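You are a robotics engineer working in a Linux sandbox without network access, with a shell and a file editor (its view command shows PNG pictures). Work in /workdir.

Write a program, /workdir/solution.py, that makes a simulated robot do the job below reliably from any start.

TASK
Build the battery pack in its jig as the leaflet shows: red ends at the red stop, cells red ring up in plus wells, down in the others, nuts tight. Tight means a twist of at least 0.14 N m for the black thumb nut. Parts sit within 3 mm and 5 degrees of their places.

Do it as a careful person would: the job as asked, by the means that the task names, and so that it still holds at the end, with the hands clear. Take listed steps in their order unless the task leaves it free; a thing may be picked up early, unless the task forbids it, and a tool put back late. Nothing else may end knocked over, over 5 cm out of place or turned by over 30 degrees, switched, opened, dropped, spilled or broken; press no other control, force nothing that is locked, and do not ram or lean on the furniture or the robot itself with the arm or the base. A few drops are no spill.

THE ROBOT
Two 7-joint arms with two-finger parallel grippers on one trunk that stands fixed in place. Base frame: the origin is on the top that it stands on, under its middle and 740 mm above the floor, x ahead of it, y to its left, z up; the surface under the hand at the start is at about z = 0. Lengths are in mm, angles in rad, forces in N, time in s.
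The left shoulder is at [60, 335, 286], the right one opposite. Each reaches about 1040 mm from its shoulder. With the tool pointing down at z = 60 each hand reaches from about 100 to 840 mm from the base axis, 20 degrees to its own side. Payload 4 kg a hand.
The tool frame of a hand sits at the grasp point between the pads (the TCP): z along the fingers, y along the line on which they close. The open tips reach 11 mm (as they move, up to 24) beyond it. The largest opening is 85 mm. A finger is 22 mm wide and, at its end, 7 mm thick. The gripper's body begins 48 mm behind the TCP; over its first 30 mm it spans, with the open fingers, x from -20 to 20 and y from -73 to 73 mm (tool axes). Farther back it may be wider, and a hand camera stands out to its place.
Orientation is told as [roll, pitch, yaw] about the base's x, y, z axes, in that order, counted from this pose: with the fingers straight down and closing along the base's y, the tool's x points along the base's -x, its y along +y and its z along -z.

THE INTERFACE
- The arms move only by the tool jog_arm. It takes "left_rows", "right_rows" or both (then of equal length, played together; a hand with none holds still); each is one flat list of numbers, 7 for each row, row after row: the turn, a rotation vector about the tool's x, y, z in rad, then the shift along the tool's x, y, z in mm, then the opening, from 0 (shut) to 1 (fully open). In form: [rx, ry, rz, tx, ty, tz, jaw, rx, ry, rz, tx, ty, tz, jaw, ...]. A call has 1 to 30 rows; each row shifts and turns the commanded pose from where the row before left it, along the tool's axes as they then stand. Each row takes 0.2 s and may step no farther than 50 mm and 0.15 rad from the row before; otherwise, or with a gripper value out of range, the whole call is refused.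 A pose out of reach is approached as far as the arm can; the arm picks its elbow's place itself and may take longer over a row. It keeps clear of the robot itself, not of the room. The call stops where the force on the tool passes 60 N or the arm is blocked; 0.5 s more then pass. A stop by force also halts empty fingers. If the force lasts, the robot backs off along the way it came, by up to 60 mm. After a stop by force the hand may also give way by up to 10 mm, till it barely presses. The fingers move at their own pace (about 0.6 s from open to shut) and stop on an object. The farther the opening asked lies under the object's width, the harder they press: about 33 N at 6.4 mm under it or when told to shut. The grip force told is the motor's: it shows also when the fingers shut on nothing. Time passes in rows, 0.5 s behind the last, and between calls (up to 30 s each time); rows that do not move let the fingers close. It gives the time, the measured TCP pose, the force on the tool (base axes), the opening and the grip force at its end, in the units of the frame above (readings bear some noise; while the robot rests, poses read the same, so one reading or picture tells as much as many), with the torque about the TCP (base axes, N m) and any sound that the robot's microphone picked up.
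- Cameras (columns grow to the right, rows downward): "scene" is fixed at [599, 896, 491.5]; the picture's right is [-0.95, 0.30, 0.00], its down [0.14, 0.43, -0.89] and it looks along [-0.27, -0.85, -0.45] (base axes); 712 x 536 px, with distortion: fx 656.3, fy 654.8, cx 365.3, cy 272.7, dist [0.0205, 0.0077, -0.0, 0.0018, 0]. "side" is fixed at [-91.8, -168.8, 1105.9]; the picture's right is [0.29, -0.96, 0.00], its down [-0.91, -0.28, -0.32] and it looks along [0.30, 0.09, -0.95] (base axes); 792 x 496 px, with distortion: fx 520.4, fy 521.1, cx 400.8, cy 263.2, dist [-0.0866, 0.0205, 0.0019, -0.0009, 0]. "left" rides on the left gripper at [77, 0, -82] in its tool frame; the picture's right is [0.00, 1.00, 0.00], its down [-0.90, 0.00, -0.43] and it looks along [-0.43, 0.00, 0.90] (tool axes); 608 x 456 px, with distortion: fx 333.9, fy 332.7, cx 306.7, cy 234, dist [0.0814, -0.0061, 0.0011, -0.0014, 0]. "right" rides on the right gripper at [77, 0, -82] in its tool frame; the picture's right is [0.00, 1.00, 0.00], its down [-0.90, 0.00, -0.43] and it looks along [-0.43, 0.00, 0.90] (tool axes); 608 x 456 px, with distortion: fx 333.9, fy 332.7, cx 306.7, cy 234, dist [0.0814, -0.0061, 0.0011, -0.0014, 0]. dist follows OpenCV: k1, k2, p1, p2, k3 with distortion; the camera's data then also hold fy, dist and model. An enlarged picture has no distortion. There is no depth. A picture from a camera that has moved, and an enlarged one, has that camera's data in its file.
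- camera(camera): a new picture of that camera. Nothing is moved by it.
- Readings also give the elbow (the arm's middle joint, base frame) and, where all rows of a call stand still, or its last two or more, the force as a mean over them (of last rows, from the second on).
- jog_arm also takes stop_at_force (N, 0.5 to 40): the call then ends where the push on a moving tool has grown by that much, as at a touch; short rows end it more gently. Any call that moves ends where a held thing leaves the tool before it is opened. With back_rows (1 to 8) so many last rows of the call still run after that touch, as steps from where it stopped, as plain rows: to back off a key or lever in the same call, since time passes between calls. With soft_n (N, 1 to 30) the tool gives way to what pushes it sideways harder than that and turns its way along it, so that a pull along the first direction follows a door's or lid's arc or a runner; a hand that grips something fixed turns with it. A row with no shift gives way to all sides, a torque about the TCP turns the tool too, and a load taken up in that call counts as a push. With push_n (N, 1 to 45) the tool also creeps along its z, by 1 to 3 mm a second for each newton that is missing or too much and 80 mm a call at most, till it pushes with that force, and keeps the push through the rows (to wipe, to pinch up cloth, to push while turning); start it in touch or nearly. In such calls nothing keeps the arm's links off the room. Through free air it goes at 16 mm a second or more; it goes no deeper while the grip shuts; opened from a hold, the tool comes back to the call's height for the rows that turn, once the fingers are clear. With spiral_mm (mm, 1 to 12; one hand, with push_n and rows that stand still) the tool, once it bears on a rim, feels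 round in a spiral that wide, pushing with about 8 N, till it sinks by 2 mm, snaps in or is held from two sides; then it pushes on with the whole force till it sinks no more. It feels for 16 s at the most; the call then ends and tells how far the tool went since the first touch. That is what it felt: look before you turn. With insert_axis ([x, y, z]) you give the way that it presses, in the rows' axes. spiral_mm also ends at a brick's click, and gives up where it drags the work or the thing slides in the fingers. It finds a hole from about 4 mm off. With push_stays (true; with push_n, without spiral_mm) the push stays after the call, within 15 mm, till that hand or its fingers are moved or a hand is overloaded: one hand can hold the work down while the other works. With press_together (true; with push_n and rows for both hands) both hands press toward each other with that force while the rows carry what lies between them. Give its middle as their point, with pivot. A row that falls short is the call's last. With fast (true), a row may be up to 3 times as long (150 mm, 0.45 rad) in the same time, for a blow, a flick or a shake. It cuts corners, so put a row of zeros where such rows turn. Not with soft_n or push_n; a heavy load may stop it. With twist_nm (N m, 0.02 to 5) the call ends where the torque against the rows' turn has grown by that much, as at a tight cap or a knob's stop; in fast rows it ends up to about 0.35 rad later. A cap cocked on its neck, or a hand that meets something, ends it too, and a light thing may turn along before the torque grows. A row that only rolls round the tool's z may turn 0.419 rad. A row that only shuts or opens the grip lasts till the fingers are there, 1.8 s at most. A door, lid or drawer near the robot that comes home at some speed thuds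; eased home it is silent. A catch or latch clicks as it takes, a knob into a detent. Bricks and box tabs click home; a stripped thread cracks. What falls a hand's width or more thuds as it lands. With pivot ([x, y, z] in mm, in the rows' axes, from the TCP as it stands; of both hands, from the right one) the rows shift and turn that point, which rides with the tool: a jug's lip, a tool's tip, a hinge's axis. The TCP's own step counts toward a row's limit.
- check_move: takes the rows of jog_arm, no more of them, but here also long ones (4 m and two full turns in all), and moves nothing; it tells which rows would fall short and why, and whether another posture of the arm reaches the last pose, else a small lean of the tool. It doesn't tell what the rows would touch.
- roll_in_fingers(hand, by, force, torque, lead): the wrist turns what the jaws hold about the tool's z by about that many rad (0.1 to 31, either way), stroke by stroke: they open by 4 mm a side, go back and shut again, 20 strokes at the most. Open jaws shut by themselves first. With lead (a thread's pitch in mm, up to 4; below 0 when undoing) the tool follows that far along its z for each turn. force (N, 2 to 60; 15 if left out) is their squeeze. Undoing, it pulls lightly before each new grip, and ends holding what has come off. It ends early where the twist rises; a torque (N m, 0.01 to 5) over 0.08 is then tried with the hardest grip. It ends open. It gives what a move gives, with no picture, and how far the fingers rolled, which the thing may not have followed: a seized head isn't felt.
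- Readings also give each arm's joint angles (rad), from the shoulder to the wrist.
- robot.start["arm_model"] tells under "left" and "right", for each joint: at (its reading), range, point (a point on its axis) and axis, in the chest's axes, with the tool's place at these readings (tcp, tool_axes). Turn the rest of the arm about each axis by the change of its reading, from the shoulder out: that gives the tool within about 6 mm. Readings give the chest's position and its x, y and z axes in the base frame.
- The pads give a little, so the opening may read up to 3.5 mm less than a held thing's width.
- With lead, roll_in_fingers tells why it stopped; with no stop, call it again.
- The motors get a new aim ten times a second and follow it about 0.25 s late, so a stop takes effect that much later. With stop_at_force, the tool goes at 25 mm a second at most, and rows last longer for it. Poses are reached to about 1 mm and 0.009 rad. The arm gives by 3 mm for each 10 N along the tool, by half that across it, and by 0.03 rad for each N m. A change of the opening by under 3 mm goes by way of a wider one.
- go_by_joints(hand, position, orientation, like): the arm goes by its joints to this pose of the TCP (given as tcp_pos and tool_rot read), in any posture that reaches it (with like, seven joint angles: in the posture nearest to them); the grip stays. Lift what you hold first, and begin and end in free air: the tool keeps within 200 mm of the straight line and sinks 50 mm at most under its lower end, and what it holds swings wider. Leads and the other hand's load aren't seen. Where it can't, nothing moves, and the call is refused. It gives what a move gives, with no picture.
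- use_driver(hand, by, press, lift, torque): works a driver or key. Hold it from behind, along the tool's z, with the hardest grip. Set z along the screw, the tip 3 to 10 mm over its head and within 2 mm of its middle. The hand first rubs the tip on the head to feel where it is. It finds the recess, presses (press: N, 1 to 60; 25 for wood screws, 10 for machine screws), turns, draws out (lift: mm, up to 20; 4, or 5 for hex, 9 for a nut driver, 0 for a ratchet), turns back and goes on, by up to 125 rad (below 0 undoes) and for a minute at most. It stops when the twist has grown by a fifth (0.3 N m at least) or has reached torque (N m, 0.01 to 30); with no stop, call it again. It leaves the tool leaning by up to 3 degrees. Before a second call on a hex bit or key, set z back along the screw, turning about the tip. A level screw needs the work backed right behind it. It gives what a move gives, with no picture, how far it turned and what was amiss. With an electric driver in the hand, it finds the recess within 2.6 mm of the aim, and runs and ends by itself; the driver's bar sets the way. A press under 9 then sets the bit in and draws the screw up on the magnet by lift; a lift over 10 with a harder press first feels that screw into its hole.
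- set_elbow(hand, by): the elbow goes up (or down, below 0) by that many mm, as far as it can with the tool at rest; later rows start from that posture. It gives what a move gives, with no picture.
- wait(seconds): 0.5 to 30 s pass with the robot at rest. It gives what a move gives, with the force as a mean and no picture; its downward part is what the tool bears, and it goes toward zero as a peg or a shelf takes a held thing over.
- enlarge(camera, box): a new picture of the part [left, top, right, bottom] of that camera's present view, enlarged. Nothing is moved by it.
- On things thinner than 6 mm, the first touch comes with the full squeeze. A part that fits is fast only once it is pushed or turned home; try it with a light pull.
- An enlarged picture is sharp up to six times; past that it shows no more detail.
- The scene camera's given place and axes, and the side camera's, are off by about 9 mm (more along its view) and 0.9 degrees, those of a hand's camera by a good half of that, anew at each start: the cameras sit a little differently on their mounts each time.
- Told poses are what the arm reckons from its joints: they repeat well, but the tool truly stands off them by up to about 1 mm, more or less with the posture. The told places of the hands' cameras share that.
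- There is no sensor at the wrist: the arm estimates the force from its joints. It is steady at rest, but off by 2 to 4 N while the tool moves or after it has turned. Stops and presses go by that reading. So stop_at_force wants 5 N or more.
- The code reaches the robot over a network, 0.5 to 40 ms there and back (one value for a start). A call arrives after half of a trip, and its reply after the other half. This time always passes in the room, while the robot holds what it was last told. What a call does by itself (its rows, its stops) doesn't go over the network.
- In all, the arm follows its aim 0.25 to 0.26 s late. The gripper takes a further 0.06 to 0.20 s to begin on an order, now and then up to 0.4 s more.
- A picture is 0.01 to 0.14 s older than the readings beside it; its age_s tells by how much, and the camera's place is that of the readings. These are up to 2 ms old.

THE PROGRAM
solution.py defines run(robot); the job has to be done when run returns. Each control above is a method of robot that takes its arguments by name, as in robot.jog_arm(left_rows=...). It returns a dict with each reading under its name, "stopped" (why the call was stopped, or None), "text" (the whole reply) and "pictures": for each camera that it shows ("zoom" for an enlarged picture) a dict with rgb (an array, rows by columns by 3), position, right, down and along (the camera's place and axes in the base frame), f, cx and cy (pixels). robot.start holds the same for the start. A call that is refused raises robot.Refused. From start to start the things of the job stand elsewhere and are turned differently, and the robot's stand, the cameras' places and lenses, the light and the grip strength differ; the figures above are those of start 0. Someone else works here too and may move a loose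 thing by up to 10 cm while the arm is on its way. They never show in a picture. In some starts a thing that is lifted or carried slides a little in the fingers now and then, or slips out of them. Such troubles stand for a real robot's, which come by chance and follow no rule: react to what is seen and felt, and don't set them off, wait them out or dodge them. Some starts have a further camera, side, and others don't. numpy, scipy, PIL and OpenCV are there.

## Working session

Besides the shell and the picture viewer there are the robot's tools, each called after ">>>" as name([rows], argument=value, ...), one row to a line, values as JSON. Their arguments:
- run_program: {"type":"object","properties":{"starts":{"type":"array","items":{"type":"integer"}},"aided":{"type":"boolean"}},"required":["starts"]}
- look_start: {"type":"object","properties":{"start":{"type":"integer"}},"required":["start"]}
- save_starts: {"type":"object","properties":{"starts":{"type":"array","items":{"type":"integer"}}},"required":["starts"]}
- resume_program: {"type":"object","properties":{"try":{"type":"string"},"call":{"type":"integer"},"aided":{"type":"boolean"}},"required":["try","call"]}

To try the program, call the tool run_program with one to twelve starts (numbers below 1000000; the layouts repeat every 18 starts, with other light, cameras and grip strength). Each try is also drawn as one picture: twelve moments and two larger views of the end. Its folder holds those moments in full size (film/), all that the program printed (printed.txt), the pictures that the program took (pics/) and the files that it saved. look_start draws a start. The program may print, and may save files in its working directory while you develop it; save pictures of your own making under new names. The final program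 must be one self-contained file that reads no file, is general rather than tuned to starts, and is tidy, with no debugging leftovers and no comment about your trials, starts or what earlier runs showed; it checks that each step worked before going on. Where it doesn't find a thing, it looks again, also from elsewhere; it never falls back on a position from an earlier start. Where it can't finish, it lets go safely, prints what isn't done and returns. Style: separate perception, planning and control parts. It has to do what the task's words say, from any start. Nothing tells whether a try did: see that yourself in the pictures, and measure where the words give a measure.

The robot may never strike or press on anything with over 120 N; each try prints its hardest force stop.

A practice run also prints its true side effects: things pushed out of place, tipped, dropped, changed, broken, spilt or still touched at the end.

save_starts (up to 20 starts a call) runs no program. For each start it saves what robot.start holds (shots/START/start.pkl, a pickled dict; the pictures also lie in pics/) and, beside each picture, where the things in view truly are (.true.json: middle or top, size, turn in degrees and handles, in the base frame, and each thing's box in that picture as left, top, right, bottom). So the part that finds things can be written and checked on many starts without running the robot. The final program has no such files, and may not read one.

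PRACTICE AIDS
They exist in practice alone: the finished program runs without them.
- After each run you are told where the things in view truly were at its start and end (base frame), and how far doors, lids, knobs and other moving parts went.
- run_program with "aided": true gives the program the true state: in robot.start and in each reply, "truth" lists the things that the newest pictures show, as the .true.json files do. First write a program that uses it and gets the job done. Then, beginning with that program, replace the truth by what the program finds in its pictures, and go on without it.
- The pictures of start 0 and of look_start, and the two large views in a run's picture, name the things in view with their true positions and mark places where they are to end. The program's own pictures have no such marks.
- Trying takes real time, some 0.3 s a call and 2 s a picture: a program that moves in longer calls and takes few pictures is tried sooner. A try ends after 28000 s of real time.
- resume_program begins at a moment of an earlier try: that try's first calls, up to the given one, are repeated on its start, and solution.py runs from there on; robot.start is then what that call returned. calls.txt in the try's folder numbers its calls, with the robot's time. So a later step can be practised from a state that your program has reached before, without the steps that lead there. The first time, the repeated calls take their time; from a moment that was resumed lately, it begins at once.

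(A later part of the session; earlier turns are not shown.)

View /workdir/tmp/m1.png

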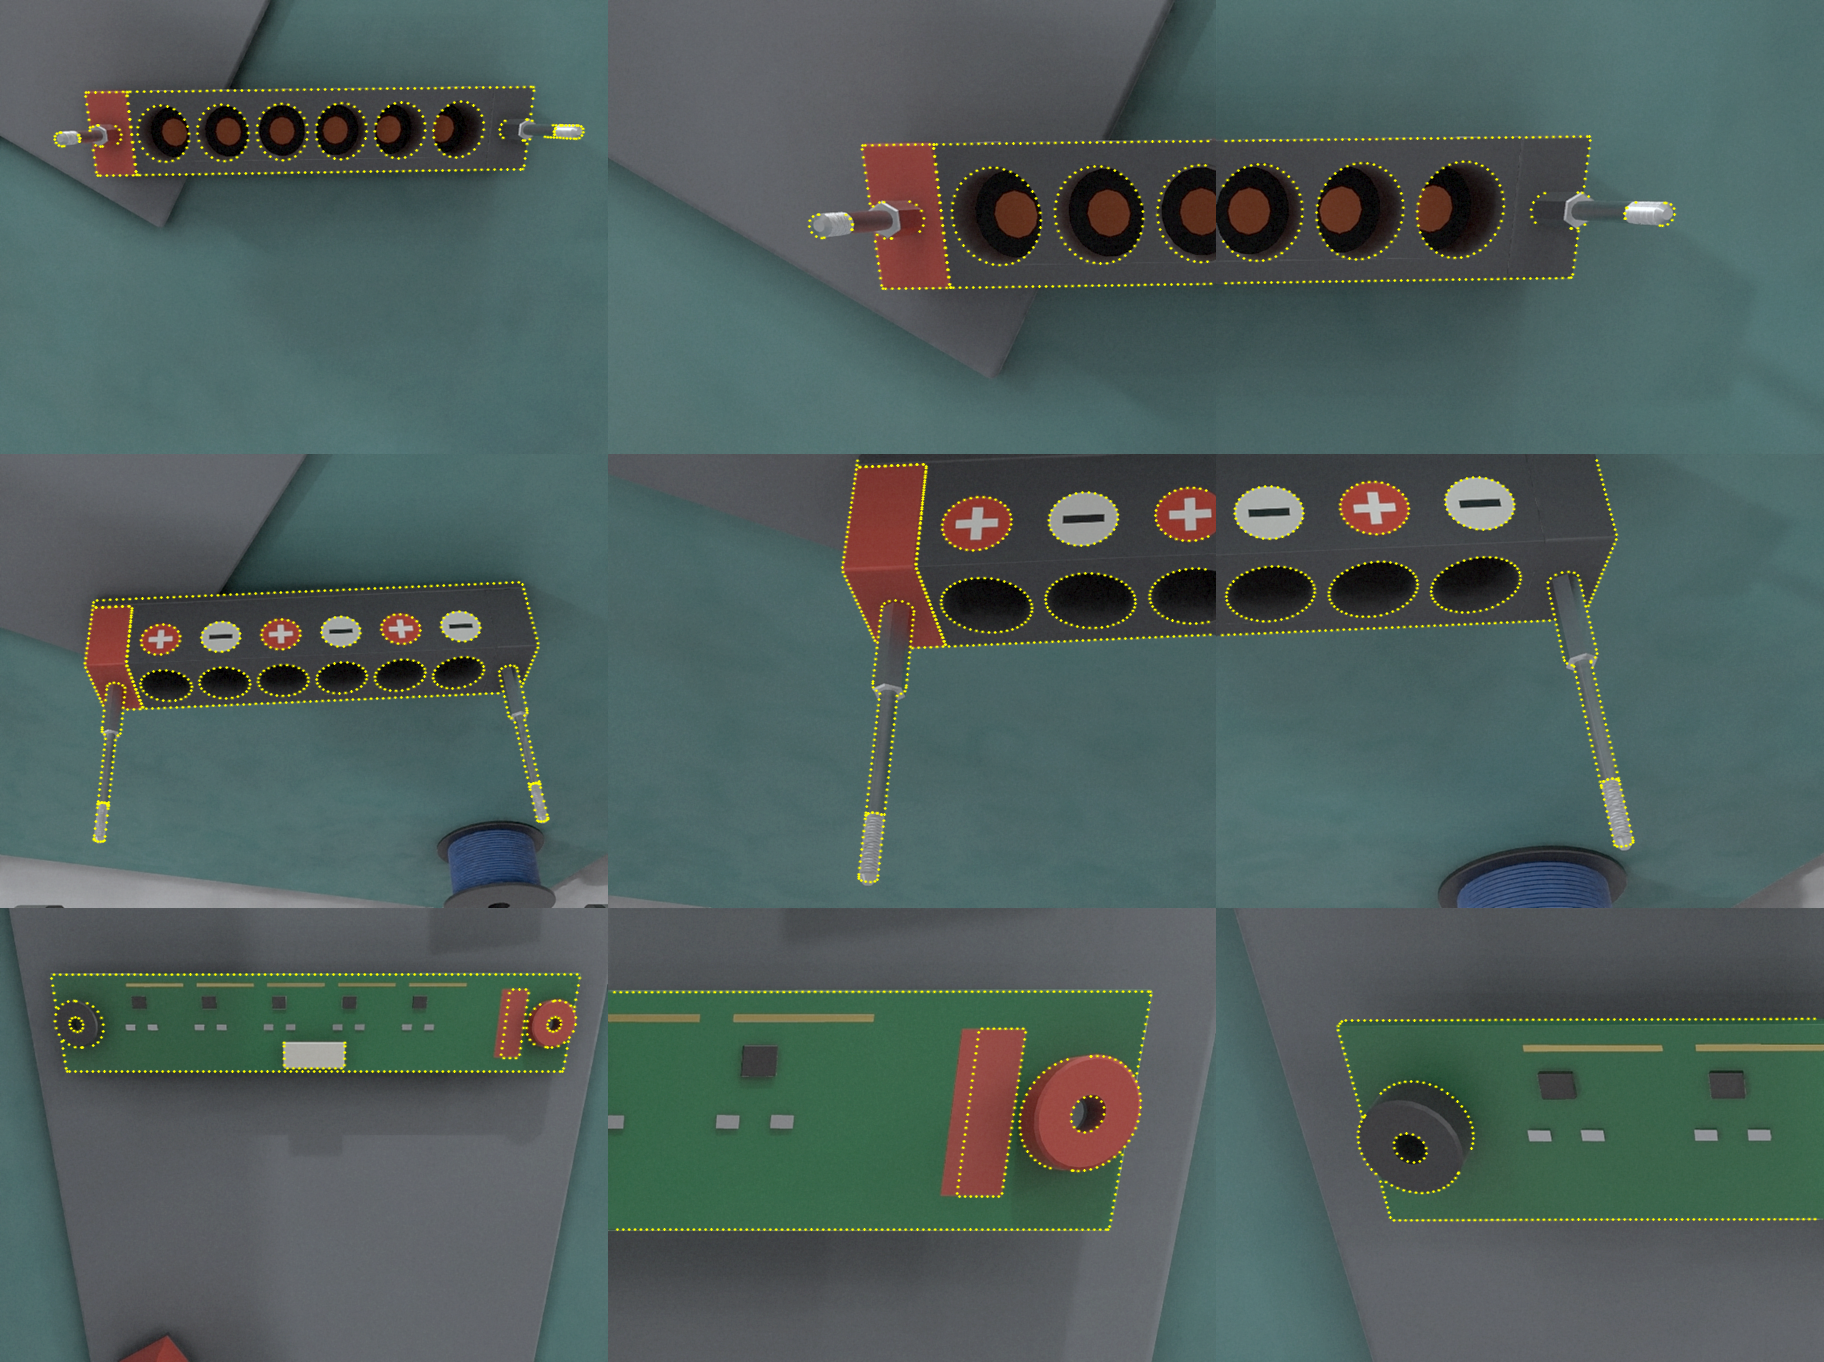

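View /workdir/tmp/m2.png

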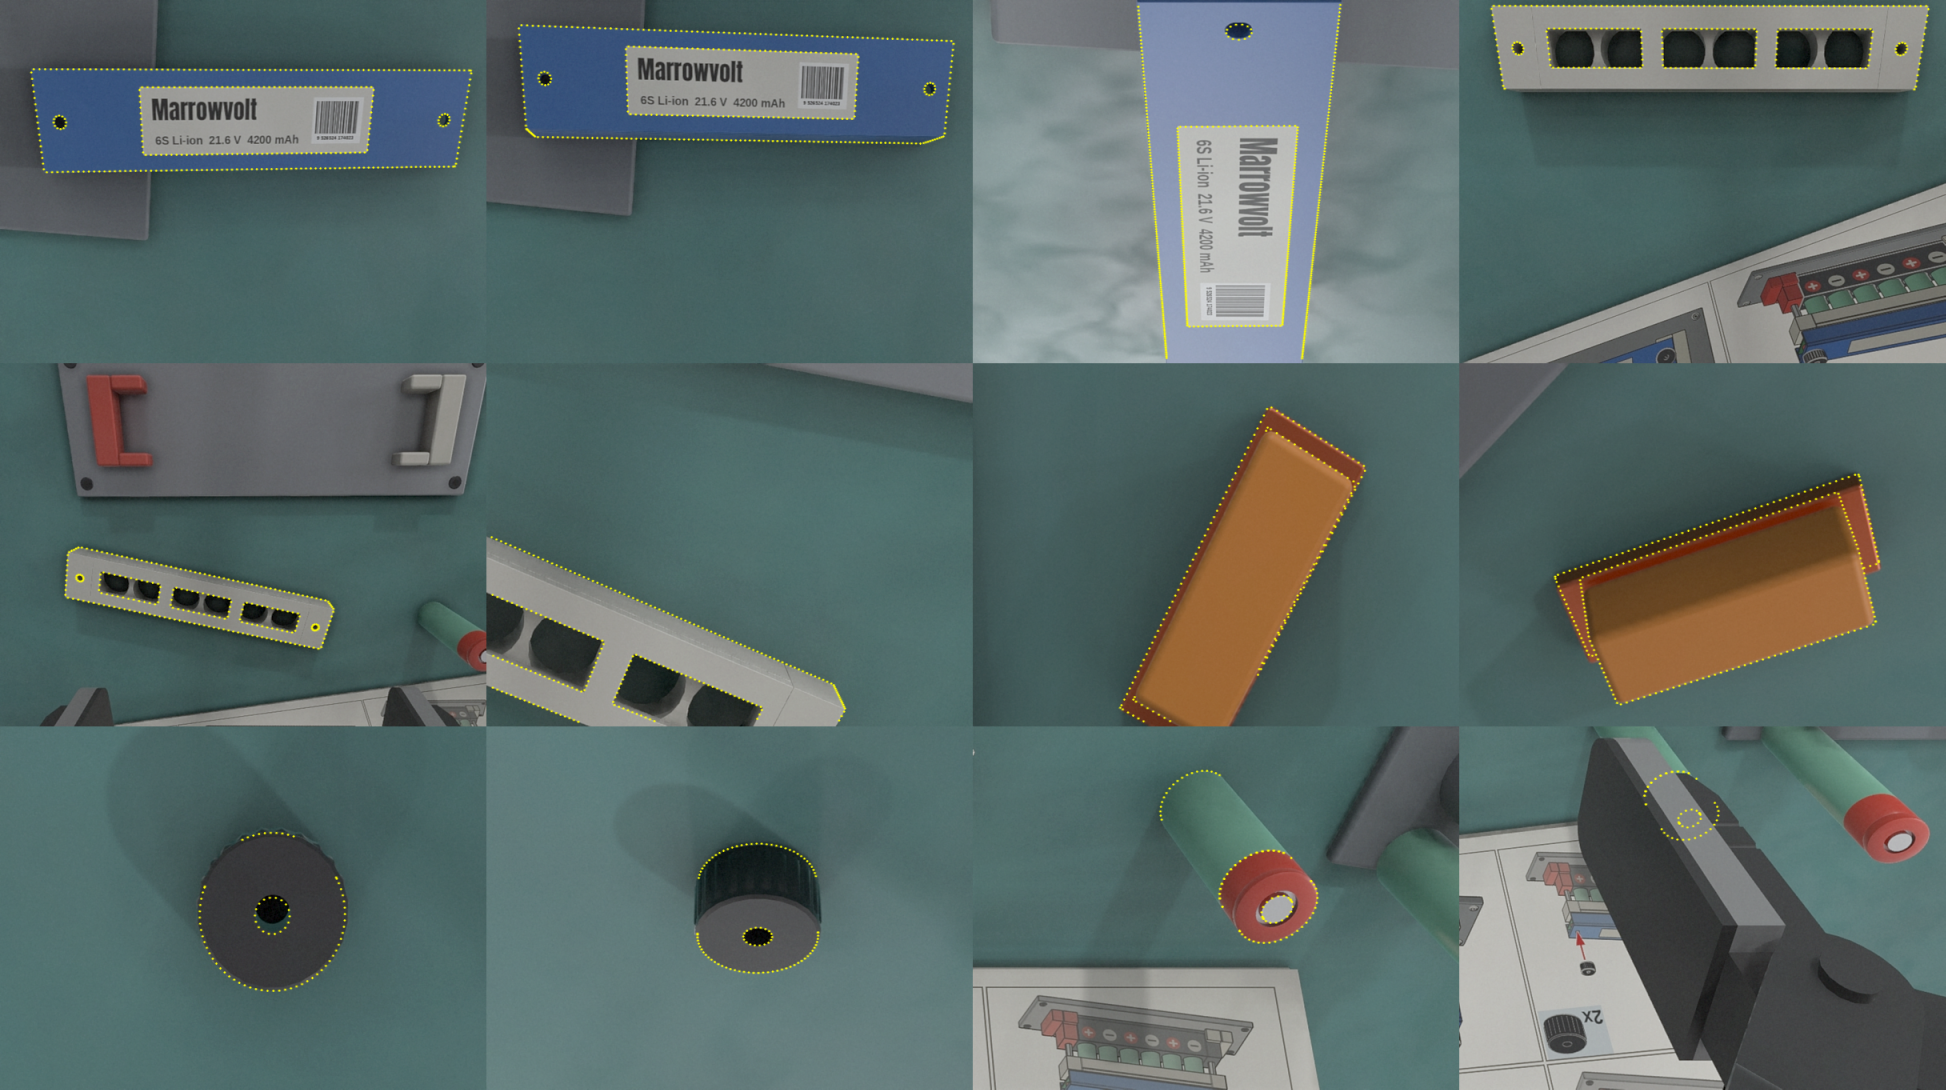

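```bash
cd /workdir; ls; ls src dev tmp runs; cat src/10_geometry.py
```

```text
dev
pics
runs
shots
solution.py
src
start0
tmp
dev:
base.py
calib0.py
kin.py
m_fing.py
m_jig.py
m_parts.py
mont.py
summ.py
tools.py

runs:
002_start0
003_start0
004_start0
005_start0
005_start18
005_start36
005_start54

src:
10_geometry.py
30_vision.py

tmp:
calib0.pkl
g_hand0.png
g_hand1.png
g_hand2.png
g_hand3.png
g_handz0.png
g_handz1.png
g_handz2.png
g_handz3.png
g_left_fa0.png
g_left_fa3.png
g_left_fa6.png
g_left_fb0.png
g_left_fb3.png
g_left_fb6.png
g_left_jig0_0.png
g_left_jig0_1.png
g_left_jig1_0.png
g_left_jig1_1.png
g_left_jig2_0.png
g_left_jig2_1.png
g_left_jig3_0.png
g_left_jig3_1.png
g_left_jig4_0.png
g_left_jig4_1.png
g_left_jig5_0.png
g_left_jig5_1.png
g_left_jig6_0.png
g_left_jig6_1.png
g_left_jig7_0.png
g_left_jig7_1.png
g_left_shut.png
g_misc0.png
g_misc1.png
g_misc2.png
g_misc3.png
g_misc4.png
g_misc5.png
g_miscl0.png
g_miscl1.png
g_miscl2.png
g_miscl3.png
g_right_fa0.png
g_right_fa3.png
g_right_fa6.png
g_right_fb0.png
g_right_fb3.png
g_right_fb6.png
g_right_jig0_0.png
g_right_jig0_1.png
g_right_jig1_0.png
g_right_jig1_1.png
g_right_jig2_0.png
g_right_jig2_1.png
g_right_jig3_0.png
g_right_jig3_1.png
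g_right_jig4_0.png
g_right_jig4_1.png
g_right_jig5_0.png
g_right_jig5_1.png
g_right_jig6_0.png
g_right_jig6_1.png
g_right_jig7_0.png
g_right_jig7_1.png
g_right_shut.png
m1.png
m2.png
m3.png
mounts.pkl
t.py
import itertools
import math
from dataclasses import dataclass, field

import cv2
import numpy as np
from scipy.spatial.transform import Rotation

# =============================================================================
# Geometry. Lengths are mm, angles rad; a pose is a 4 x 4 matrix.
# =============================================================================

X, Y, Z = np.eye(3)
PI = math.pi


def unit(v):
    v = np.asarray(v, float)
    return v / np.maximum(np.linalg.norm(v, axis=-1, keepdims=True), 1e-12)


def norm(v):
    return float(np.linalg.norm(v))


def wrap(angle):
    return (angle + PI) % (2 * PI) - PI


def pose(rotation=None, at=(0, 0, 0)):
    result = np.eye(4)
    if rotation is not None:
        result[:3, :3] = rotation
    result[:3, 3] = at
    return result


def shift(x, y=None, z=None):
    return pose(at=x if y is None else (x, y, z))


def rotation_of(vector):
    return cv2.Rodrigues(np.asarray(vector, float).reshape(3, 1))[0]


def vector_of(rotation):
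    return Rotation.from_matrix(rotation[:3, :3]).as_rotvec()


def turn(axis, angle):
    return pose(rotation_of(np.asarray(axis, float) * angle))


def inv(a):
    return pose(a[:3, :3].T, -a[:3, :3].T @ a[:3, 3])


def carry(a, points):
    return np.asarray(points, float) @ a[:3, :3].T + a[:3, 3]


def between(a, b):
    """Shift and rotation vector, in base axes, that take pose a to pose b."""
    return np.r_[b[:3, 3] - a[:3, 3], vector_of(b[:3, :3] @ a[:3, :3].T)]


def moved(a, step):
    """The inverse of between: pose a shifted, and turned about its own origin."""
    return pose(rotation_of(step[3:]) @ a[:3, :3], a[:3, 3] + step[:3])


def swing(a, b):
    """The shortest rotation that takes direction a to direction b."""
    axis = np.cross(a, b)
    if norm(axis) < 1e-6 and np.dot(a, b) < 0:
        return rotation_of(PI * unit(np.cross(a, X if abs(a[0]) < 0.9 else Y)))
    return rotation_of(unit(axis) * math.atan2(norm(axis), np.dot(a, b)))


def heading(a):
    return math.atan2(a[1, 0], a[0, 0])


def ray_of(angle):
    return np.array([math.cos(angle), math.sin(angle), 0.0])


TABLE, GREY, DARK, WHITE, RED, ORANGE, COPPER, BLUE, MINT, GREEN, OTHER = range(11)


@dataclass
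class Solid:
    """A box or a cylinder along its z. Marks are paint or holes: seen, never bumped."""
    pose: np.ndarray
    half: tuple
    round: bool
    colour: int
    mark: bool = False


def box(xs, ys, zs, colour=OTHER, mark=False):
    spans = np.array([(-s, s) if np.isscalar(s) else s for s in (xs, ys, zs)], float)
    return Solid(shift(spans.mean(1)), np.abs(spans[:, 1] - spans[:, 0]) / 2, False, colour, mark)


def rod(start, end, radius, colour=OTHER, mark=False):
    start, end = np.array(start, float), np.array(end, float)
    frame = pose(swing(Z, unit(end - start)), (start + end) / 2)
    return Solid(frame, (radius, radius, norm(end - start) / 2), True, colour, mark)


def peg(x, y, zs, radius, colour=OTHER, mark=False):
    return rod((x, y, zs[0]), (x, y, zs[1]), radius, colour, mark)


def spot(centre, normal, radius, colour):
    centre = np.array(centre, float)
    return rod(centre, centre + 0.02 * np.array(normal), radius, colour, True)


def patch(xs, ys, z, colour):
    return box(xs, ys, (z - 0.02, z + 0.02), colour, True)


def placed(frame, solids):
    return [Solid(frame @ s.pose, s.half, s.round, s.colour, s.mark) for s in solids]


class Shape:
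    """A union of solids, with ray casts, distances and sample points."""

    def __init__(self, solids):
        self.solids = list(solids)
        poses = np.array([s.pose for s in self.solids]).reshape(-1, 4, 4)
        self.axes, self.centres = poses[:, :3, :3], poses[:, :3, 3]
        self.half = np.array([s.half for s in self.solids], float).reshape(-1, 3)
        self.round = np.array([s.round for s in self.solids], bool)
        self.colours = np.array([s.colour for s in self.solids], int)
        self.reach = np.linalg.norm(self.half, axis=1)
        self.bulk = [s for s in self.solids if not s.mark]

    def local(self, points, chosen):
        return (points[None] - self.centres[chosen, None]) @ self.axes[chosen]

    def cast(self, eye, rays, swell=0.0):
        """Range to, and index of, the first solid along each unit ray (inf and -1 for none)."""
        offsets = self.centres - eye
        along = offsets @ rays.T
        near = (offsets ** 2).sum(1)[:, None] - along ** 2 < (self.reach[:, None] + 2 * swell) ** 2
        solid, ray = np.nonzero(near)
        start = np.einsum("kj,kji->ki", -offsets, self.axes)[solid]
        way = np.einsum("nj,nji->ni", rays[ray], self.axes[solid])
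        way[np.abs(way) < 1e-9] = 1e-9
        half = self.half[solid] + swell
        first, last = (-np.sign(way) * half - start) / way, (np.sign(way) * half - start) / way
        enter, leave = first.max(1), last.min(1)
        tube = self.round[solid]
        a = (way[tube, :2] ** 2).sum(1)
        b = (way[tube, :2] * start[tube, :2]).sum(1)
        square = b * b - a * ((start[tube, :2] ** 2).sum(1) - half[tube, 0] ** 2)
        root = np.sqrt(np.maximum(square, 0))
        enter[tube] = np.where(square > 0, np.maximum(enter[tube], (-b - root) / a), np.inf)
        leave[tube] = np.minimum(leave[tube], (-b + root) / a)
        hit = np.nonzero((enter < leave) & (enter > 0))[0]
        hit = hit[np.argsort(-enter[hit])]
        ranges, index = np.full(len(rays), np.inf), np.full(len(rays), -1)
        ranges[ray[hit]], index[ray[hit]] = enter[hit], solid[hit]
        return ranges, index

    def distance(self, points, within=60.0):
        """Signed distance of each point to the shape, cut off at within."""
        low, high = points.min(0), points.max(0)
        outside = np.maximum(np.maximum(low - self.centres, self.centres - high), 0)
        chosen = np.linalg.norm(outside, axis=1) < self.reach + within
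        if not chosen.any():
            return np.full(len(points), within)
        local = self.local(points, chosen)
        over = np.abs(local) - self.half[chosen, None]
        tube = self.round[chosen]
        over[tube, :, 0] = np.hypot(local[tube, :, 0], local[tube, :, 1]) - self.half[chosen][tube, :1]
        over[tube, :, 1] = -1e3
        gaps = np.sqrt((np.maximum(over, 0) ** 2).sum(2)) + np.minimum(over.max(2), 0)
        return np.minimum(gaps.min(0), within)

    def skin(self, spacing):
        """Points spread over the surface."""
        found = []
        for s in self.bulk:
            ticks = [np.linspace(-h, h, int(math.ceil(2 * h / spacing)) + 1) for h in s.half]
            grid = np.array(list(itertools.product(*ticks)))
            grid = grid[(np.abs(grid) > np.array(s.half) - 1e-6).any(1)]
            if s.round:
                scale = np.abs(grid[:, :2]).max(1) / np.maximum(np.hypot(grid[:, 0], grid[:, 1]), 1e-9)
                grid[:, :2] *= scale[:, None]
            found.append(carry(s.pose, grid))
        return np.vstack(found)

    def edges(self, eye, spacing):
        """Points on all edges and on the cylinders' outlines as seen from eye, with tangents."""
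        points, tangents = [], []

        def line(solid, a, b):
            count = max(2, round(norm(b - a) / spacing))
            points.append(carry(solid.pose, a + np.outer((np.arange(count) + 0.5) / count, b - a)))
            tangents.append(np.tile(solid.pose[:3, :3] @ unit(b - a), (count, 1)))

        for s in self.solids:
            half = np.array(s.half)
            thin = half < 0.05
            if s.round:
                count = max(12, round(2 * PI * half[0] / spacing))
                angles = np.arange(count) * 2 * PI / count
                ring = np.c_[np.cos(angles), np.sin(angles), np.zeros(count)]
                for end in (1,) if thin[2] else (1, -1):
                    points.append(carry(s.pose, ring * half[0] + end * half[2] * Z))
                    tangents.append(np.cross(Z, ring) @ s.pose[:3, :3].T)
                seen = carry(inv(s.pose), eye)
                if not thin[2] and norm(seen[:2]) > half[0]:
                    for side in (1, -1):
                        rim = half[0] * ray_of(math.atan2(seen[1], seen[0])
                                               + side * math.acos(half[0] / norm(seen[:2])))
                        line(s, rim - half[2] * Z, rim + half[2] * Z)
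                continue
            for axis in np.nonzero(~thin)[0]:
                signs = [(0,) if i == axis else (1,) if thin[i] else (1, -1) for i in range(3)]
                for corner in itertools.product(*signs):
                    run = np.eye(3)[axis] * half[axis]
                    line(s, half * corner - run, half * corner + run)
        return np.vstack(points), np.vstack(tangents)
```

```bash
cd /workdir; cat src/30_vision.py; cat dev/tools.py
```

```text
# =============================================================================
# Perception: pictures, colours, and fitting shapes to them
# =============================================================================

TABLE_RGB = np.array([50.0, 77.0, 76.0])

# Per colour, in a picture balanced on the table top: log(R/G), log(B/G) and
# log brightness as (mean, spread), and the correlation of the first two.
PALETTE = [
    (TABLE, (-0.38, 0.07), (-0.01, 0.04), (4.35, 0.30), 0.0),
    (GREY, (-0.02, 0.06), (0.04, 0.035), (4.45, 0.25), 0.0),
    (DARK, (0.0, 0.10), (0.02, 0.07), (3.55, 0.38), 0.0),
    (WHITE, (0.03, 0.05), (-0.05, 0.035), (4.95, 0.35), 0.0),
    (RED, (0.95, 0.22), (-0.10, 0.09), (4.75, 0.40), -0.5),
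    (ORANGE, (0.55, 0.10), (-0.65, 0.20), (4.80, 0.45), -0.5),
    (COPPER, (0.85, 0.14), (-0.65, 0.22), (4.30, 0.45), -0.3),
    (BLUE, (-0.45, 0.17), (0.48, 0.10), (4.60, 0.45), -0.4),
    (MINT, (-0.42, 0.10), (-0.15, 0.04), (4.65, 0.35), 0.2),
    (GREEN, (-0.70, 0.15), (-0.37, 0.08), (4.30, 0.30), 0.8),
]


def colour_odds(rgb):
    """Probability of each colour (last axis) for balanced RGB values."""
    logs = np.log(np.maximum(rgb, 0) + np.float32(6))
    features = logs[..., 0] - logs[..., 1], logs[..., 2] - logs[..., 1], logs.max(-1)
    odds = np.full(rgb.shape[:-1] + (OTHER + 1,), 0.3, np.float32)
    for colour, *bells, link in PALETTE:
        a, b, v = [(f - np.float32(mean)) / np.float32(spread) for f, (mean, spread) in zip(features, bells)]
        if colour == DARK:
            v = np.maximum(v, 0)
        squares = (a * a + b * b - 2 * link * a * b) / (1 - link * link) + v * v
        volume = math.prod(spread for _, spread in bells) * math.sqrt(1 - link * link)
        odds[..., colour] = (1 + squares / 10) ** -6.5 / volume
    return odds / odds.sum(-1, keepdims=True)


def table_tone(rgb):
    """The table top's colour in a picture, or None where too little of it shows."""
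    small = cv2.resize(rgb.astype(np.float32), None, fx=0.25, fy=0.25, interpolation=cv2.INTER_AREA) + 1
    red, blue = small[..., 0] / small[..., 1], small[..., 2] / small[..., 1]
    teal = (red > 0.5) & (red < 0.8) & (blue > 0.85) & (blue < 1.25) & (small[..., 1] > 30)
    return np.median(small[teal], axis=0) - 1 if teal.mean() > 0.1 else None


class View:
    """An undistorted, colour-balanced picture with its camera's pose."""

    def __init__(self, picture, tone, mount=None, station=None):
        self.focal = np.array([picture["f"], picture.get("fy", picture["f"])], float)
        self.centre = np.array([picture["cx"], picture["cy"]], float)
        rgb = np.asarray(picture["rgb"], np.float32)
        if picture.get("dist") is not None:
            matrix = np.vstack([np.c_[np.diag(self.focal), self.centre], Z])
            rgb = cv2.undistort(rgb, matrix, np.asarray(picture["dist"], float))
        self.rgb = rgb * (TABLE_RGB / tone).astype(np.float32)
        self.size = np.array(rgb.shape[1::-1])
        axes = Rotation.from_matrix(np.c_[picture["right"], picture["down"], picture["along"]]).as_matrix()
        self.told = pose(axes, picture["position"])
        self.pose = self.told if mount is None else self.told @ mount
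        self.station = station
        self.blockers = Shape([])
        self._blurred, self._odds = {}, None

    @property
    def eye(self):
        return self.pose[:3, 3]

    @property
    def odds(self):
        if self._odds is None:
            self._odds = colour_odds(self.blurred(1.0))
        return self._odds

    def blurred(self, sigma):
        if sigma not in self._blurred:
            self._blurred[sigma] = cv2.GaussianBlur(self.rgb, (0, 0), sigma)
        return self._blurred[sigma]

    def project(self, points):
        local = carry(inv(self.pose), points)
        return local[..., :2] / np.maximum(local[..., 2:], 1.0) * self.focal + self.centre

    def rays(self, pixels):
        flat = (np.asarray(pixels, float) - self.centre) / self.focal
        return unit(np.concatenate([flat, np.ones_like(flat[..., :1])], -1)) @ self.pose[:3, :3].T

    def at_height(self, pixels, z):
        rays = self.rays(pixels)
        return self.eye + rays * ((z - self.eye[2]) / np.minimum(rays[..., 2:], -0.02))

    def scale(self, point):
        """Pixels for each mm at a point."""
        return self.focal[0] / max((point - self.eye) @ self.pose[:3, 2], 20.0)

    def holds(self, pixels, rim=1.0):
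        return ((pixels >= rim) & (pixels <= self.size - 1 - rim)).all(-1)

    def cast(self, shape, where, pixels):
        return shape.cast(carry(inv(where), self.eye), self.rays(pixels) @ where[:3, :3])


@dataclass
class Guess:
    """A shape's pose to be fitted, with its spread along and about the axes of frame."""
    shape: Shape
    pose: np.ndarray
    spread: tuple
    frame: np.ndarray = field(default_factory=lambda: np.eye(4))
    support: float = 0.0
    count: int = 0
    doubt: np.ndarray = None


def visible_edges(view, guess, others):
    """Edge points of a guess that show as a change of colour: points, normals, colours on both sides."""
    shape, where = guess.shape, guess.pose
    scale = view.scale(where[:3, 3])
    points, tangents = shape.edges(carry(inv(where), view.eye), max(0.8, 6 / scale))
    world = carry(where, points)
    pixels = view.project(world)
    keep = view.holds(pixels, 4)
    points, tangents, world, pixels = points[keep], tangents[keep], world[keep], pixels[keep]
    normals = unit(view.project(world + tangents @ where[:3, :3].T * 0.1) - pixels)[:, ::-1] * [1, -1]
    ranges = np.linalg.norm(world - view.eye, axis=1)
    palette = np.r_[shape.colours, -1]
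    sides = [view.cast(shape, where, pixels + normals * step) for step in (-0.3, 0.3, -2.0, 2.0)]
    colours = [palette[index] for _, index in sides]
    nearest = np.minimum(sides[0][0], sides[1][0])
    keep = (np.abs(nearest - ranges) < 0.3 + 3 / scale) & (colours[0] != colours[1])
    keep &= (colours[0] == colours[2]) & (colours[1] == colours[3])
    keep &= view.blockers.cast(view.eye, view.rays(pixels), 0.8)[0] > ranges - 1
    for other in others:
        keep &= view.cast(other.shape, other.pose, pixels)[0] > ranges - 1
    return points[keep], normals[keep], colours[0][keep], colours[1][keep]


def find_edges(view, pixels, normals, before, after, span):
    """Searches along each normal for the edge between two colours (-1: any but the other one)."""
    step = max(0.5, span / 14)
    pad = math.ceil(2.0 / step) if step < 1.5 else 2
    count = math.ceil(span / step) + pad + 1
    offsets = np.arange(-count, count + 1) * step
    line = pixels[:, None] + offsets[:, None] * normals[:, None]
    image = view.blurred(0.7 if step < 1.5 else 1.5)
    profile = 0
    for aside in (-1.5, 0, 1.5):
        spots = (line + aside * (normals[:, None, ::-1] * [1, -1])).astype(np.float32)
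        profile = profile + cv2.remap(image, spots, None, cv2.INTER_CUBIC, borderMode=cv2.BORDER_REPLICATE) / 3
    slope = np.linalg.norm(profile[:, 2:] - profile[:, :-2], axis=2) / min(2 * step, 2.0)
    slope = np.pad(slope, ((0, 0), (1, 1)))
    odds = colour_odds(profile)
    odds[..., ORANGE] = odds[..., COPPER] = odds[..., ORANGE] + odds[..., COPPER]
    odds[..., DARK] += 0.3 * odds[..., GREY]
    odds[..., GREY] += 0.3 * (odds[..., DARK] + odds[..., WHITE])
    odds[..., OTHER] = 0.5
    rows = np.arange(len(pixels))

    def fits(colour, opposite):
        own = odds[rows, :, np.where(colour < 0, opposite, colour)]
        return np.clip(np.where(colour[:, None] < 0, 1 - own, own), 0, 1) + 0.08

    inner = slice(pad, -pad)
    peak = (slope >= np.roll(slope, 1, 1)) & (slope >= np.roll(slope, -1, 1)) & (slope > 1.3)
    agree = fits(before, after)[:, :-2 * pad] * fits(after, before)[:, 2 * pad:]
    score = (peak * np.sqrt(slope))[:, inner] * agree * np.exp(-0.7 * (offsets[inner] / span) ** 2)
    best = score.argmax(1) + pad
    left, top, right = (slope[rows, best + k] for k in (-1, 0, 1))
    found = offsets[best] + step * 0.5 * (left - right) / np.minimum(left - 2 * top + right, -1e-6)
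    trust = np.minimum(1, top / 4) * np.minimum(1, 4 * agree[rows, best - pad]) * (score.max(1) > 0)
    return pixels + found[:, None] * normals, trust


def fit(guesses, views, span, wobble=(0.4, 0.001)):
    """Moves the guesses, and within wobble the cameras, until the shapes' edges lie on the
    pictures' edges. Span is how far off, in mm, the edges may lie to begin with."""
    stations = list(dict.fromkeys(view.station for view in views))
    anchors = [next(v for v in views if v.station == s) for s in stations]
    movers = guesses + anchors
    priors = [m.pose.copy() for m in movers]
    weights = [np.kron(np.eye(2), g.frame[:3, :3].T) / np.array(g.spread)[:, None] for g in guesses]
    weights += [np.diag(1 / np.repeat(wobble, 3))] * len(anchors)
    size = 6 * len(movers)
    spans = [span / 2.2 ** k for k in range(6) if span / 2.2 ** k > 0.35] + [0.3, 0.3]
    for span in spans:
        matches = []
        for (g, guess), view in itertools.product(enumerate(guesses), views):
            points, normals, before, after = visible_edges(view, guess, [o for o in guesses if o is not guess])
            if len(points) >= 6:
                scale = view.scale(guess.pose[:3, 3])
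                reach = max(2.0, span * scale)
                edges, trust = find_edges(view, view.project(carry(guess.pose, points)), normals, before, after, reach)
                noise = math.hypot(0.3, 0.06 * scale, 0.1 * reach) * math.sqrt(max(1, len(points) / 40))
                matches.append((g, view, points, normals, edges, trust, reach, noise))
        for softness in (1.0, 0.5, 0.3, 0.25):
            normal, pull = np.zeros((size, size)), np.zeros(size)
            tally = np.zeros((len(guesses), 2))
            for m, (mover, prior, weight) in enumerate(zip(movers, priors, weights)):
                block = slice(6 * m, 6 * m + 6)
                normal[block, block] = weight.T @ weight
                pull[block] = normal[block, block] @ between(mover.pose, prior)
            for g, view, points, normals, edges, trust, reach, noise in matches:
                world = carry(guesses[g].pose, points)
                local = carry(inv(view.pose), world)
                miss = ((edges - view.project(world)) * normals).sum(1)
                slant = normals * view.focal / local[:, 2:]
                slant = np.c_[slant, -(slant * local[:, :2]).sum(1) / local[:, 2]] @ view.pose[:3, :3].T
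                rows = np.c_[slant, np.cross(world - guesses[g].pose[:3, 3], slant),
                             -slant, -np.cross(world - view.eye, slant)]
                share = trust / (1 + (miss / (softness * reach)) ** 2) ** 2 / noise ** 2
                index = np.r_[6 * g + np.arange(6), 6 * (len(guesses) + stations.index(view.station)) + np.arange(6)]
                normal[np.ix_(index, index)] += rows.T @ (rows * share[:, None])
                pull[index] += rows.T @ (share * miss)
                tally[g] += ((np.abs(miss) < 0.6 * reach) & (trust > 0.15)).sum(), len(miss)
            steps = np.linalg.solve(normal, pull).reshape(-1, 6)
            for guess, step in zip(guesses, steps):
                guess.pose = moved(guess.pose, step)
            for view in views:
                view.pose = moved(view.pose, steps[len(guesses) + stations.index(view.station)])
    doubt = np.linalg.inv(normal)
    for g, guess in enumerate(guesses):
        guess.count = int(tally[g, 0])
        guess.support = tally[g, 0] / max(tally[g, 1], 1)
        guess.doubt = np.sqrt(np.diag(doubt)[6 * g:6 * g + 6])
    return doubt


import pickle,glob,json,time,sys
np.set_printoptions(precision=2,suppress=True,linewidth=170)
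def load(f): return pickle.load(open(f,'rb'))
def overlay(view,guesses,zoomf=1,gamma=.7):
    im=(255*(view.rgb.clip(0,255)/255)**gamma).astype(np.uint8)[:,:,::-1]
    im=cv2.resize(im,None,fx=zoomf,fy=zoomf,interpolation=cv2.INTER_CUBIC).copy()
    for g in guesses:
        pts=visible_edges(view,g,[o for o in guesses if o is not g])[0]
        for u in view.project(carry(g.pose,pts)): cv2.circle(im,tuple(np.round(((u+.5)*zoomf-.5)*16).astype(int).tolist()),12,(0,255,255),-1,cv2.LINE_AA,4)
    return im
def sheet(ims,cols,out,scale=1):
    h=max(i.shape[0] for i in ims); w=max(i.shape[1] for i in ims); rows=-(-len(ims)//cols)
    M=np.zeros((h*rows,w*cols,3),np.uint8)
    for k,i in enumerate(ims): M[k//cols*h:k//cols*h+i.shape[0],k%cols*w:k%cols*w+i.shape[1]]=i
    cv2.imwrite(out,cv2.resize(M,None,fx=scale,fy=scale,interpolation=cv2.INTER_AREA))
def fit_dims(make,dims,free,groups,rounds=(2,1,.5,.3,.3),wobble=(.3,.001),verbose=True,mounts=None):
    """groups: list of [pose, spread, views]; fits dims + poses + station wobble (+ mounts by view.key)"""
    from scipy.optimize import least_squares
    dims=dict(dims); stations=list(dict.fromkeys(v.station for g in groups for v in g[2]))
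    keys=list(mounts) if mounts else []
    base={id(v):v.pose.copy() for g in groups for v in g[2]}; p0=[g[0].copy() for g in groups]
    x=np.r_[[dims[k] for k in free],np.zeros(6*(len(groups)+len(stations)+len(keys)))]; nf=len(free); x0=x.copy()
    SC=np.array([1,1,1,.005,.005,.005])
    def setx(x):
        d=dict(dims); d.update(zip(free,x[:nf])); sh=make(d); t=x[nf:].reshape(-1,6)*SC
        for i,g in enumerate(groups):
            g[0]=moved(p0[i],t[i])
            for v in g[2]:
                b=base[id(v)]
                if keys: b=b@moved(np.eye(4),t[len(groups)+len(stations)+keys.index(v.key)])
                v.pose=moved(b,t[len(groups)+stations.index(v.station)])
        return sh,t
    for span in rounds:
        sh,_=setx(x); M=[]
        for i,g in enumerate(groups):
            for v in g[2]:
                pts,nr,b,a=visible_edges(v,Guess(sh,g[0],None),[])
                if len(pts)<5: continue
                sc=v.scale(g[0][:3,3]); e,tr=find_edges(v,v.project(carry(g[0],pts)),nr,b,a,max(2,span*sc))
                loc=sh.local(pts,slice(None)); over=np.abs(loc)-sh.half[:,None]
                rad=np.hypot(loc[...,0],loc[...,1])-sh.half[:,:1]
                over[sh.round,:,0]=rad[sh.round]; over[sh.round,:,1]=rad[sh.round]
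                srt=np.sort(np.abs(over),2); cost=srt[...,0]+srt[...,1]+10*np.maximum(over.max(2),0)-1e-3*np.arange(len(loc))[:,None]
                k=cost.argmin(0); M.append((i,v,k,loc[k,np.arange(len(k))]/sh.half[k],nr,e,np.sqrt(tr),sc))
        def res(x):
            sh,t=setx(x); out=[]
            for i,v,k,l,nr,e,tr,sc in M:
                p=np.einsum('nij,nj->ni',sh.axes[k],l*sh.half[k])+sh.centres[k]
                r=((v.project(carry(groups[i][0],p))-e)*nr).sum(1)/sc/(span/3)
                out.append(tr*r/np.sqrt(1+r*r)*.5)
            out+=[t[i]/g[1] for i,g in enumerate(groups)]+[(t[len(groups):len(groups)+len(stations)]/np.repeat(wobble,3)).ravel(),(x[:nf]-x0[:nf])/3,(t[len(groups)+len(stations):]/np.repeat((8,.02),3)).ravel()]
            return np.concatenate(out)
        r=least_squares(res,x,max_nfev=6,diff_step=None); x=r.x
    sh,t=setx(x); sd=np.sqrt(np.diag(np.linalg.inv(r.jac.T@r.jac)))
    dims.update(zip(free,x[:nf]))
    if verbose: print(', '.join(f'{k}={dims[k]:.2f}({s:.2f})' for k,s in zip(free,sd)))
    for j,k in enumerate(keys): mounts[k]=mounts[k]@moved(np.eye(4),t[len(groups)+len(stations)+j])
    return dims,sh,t
```

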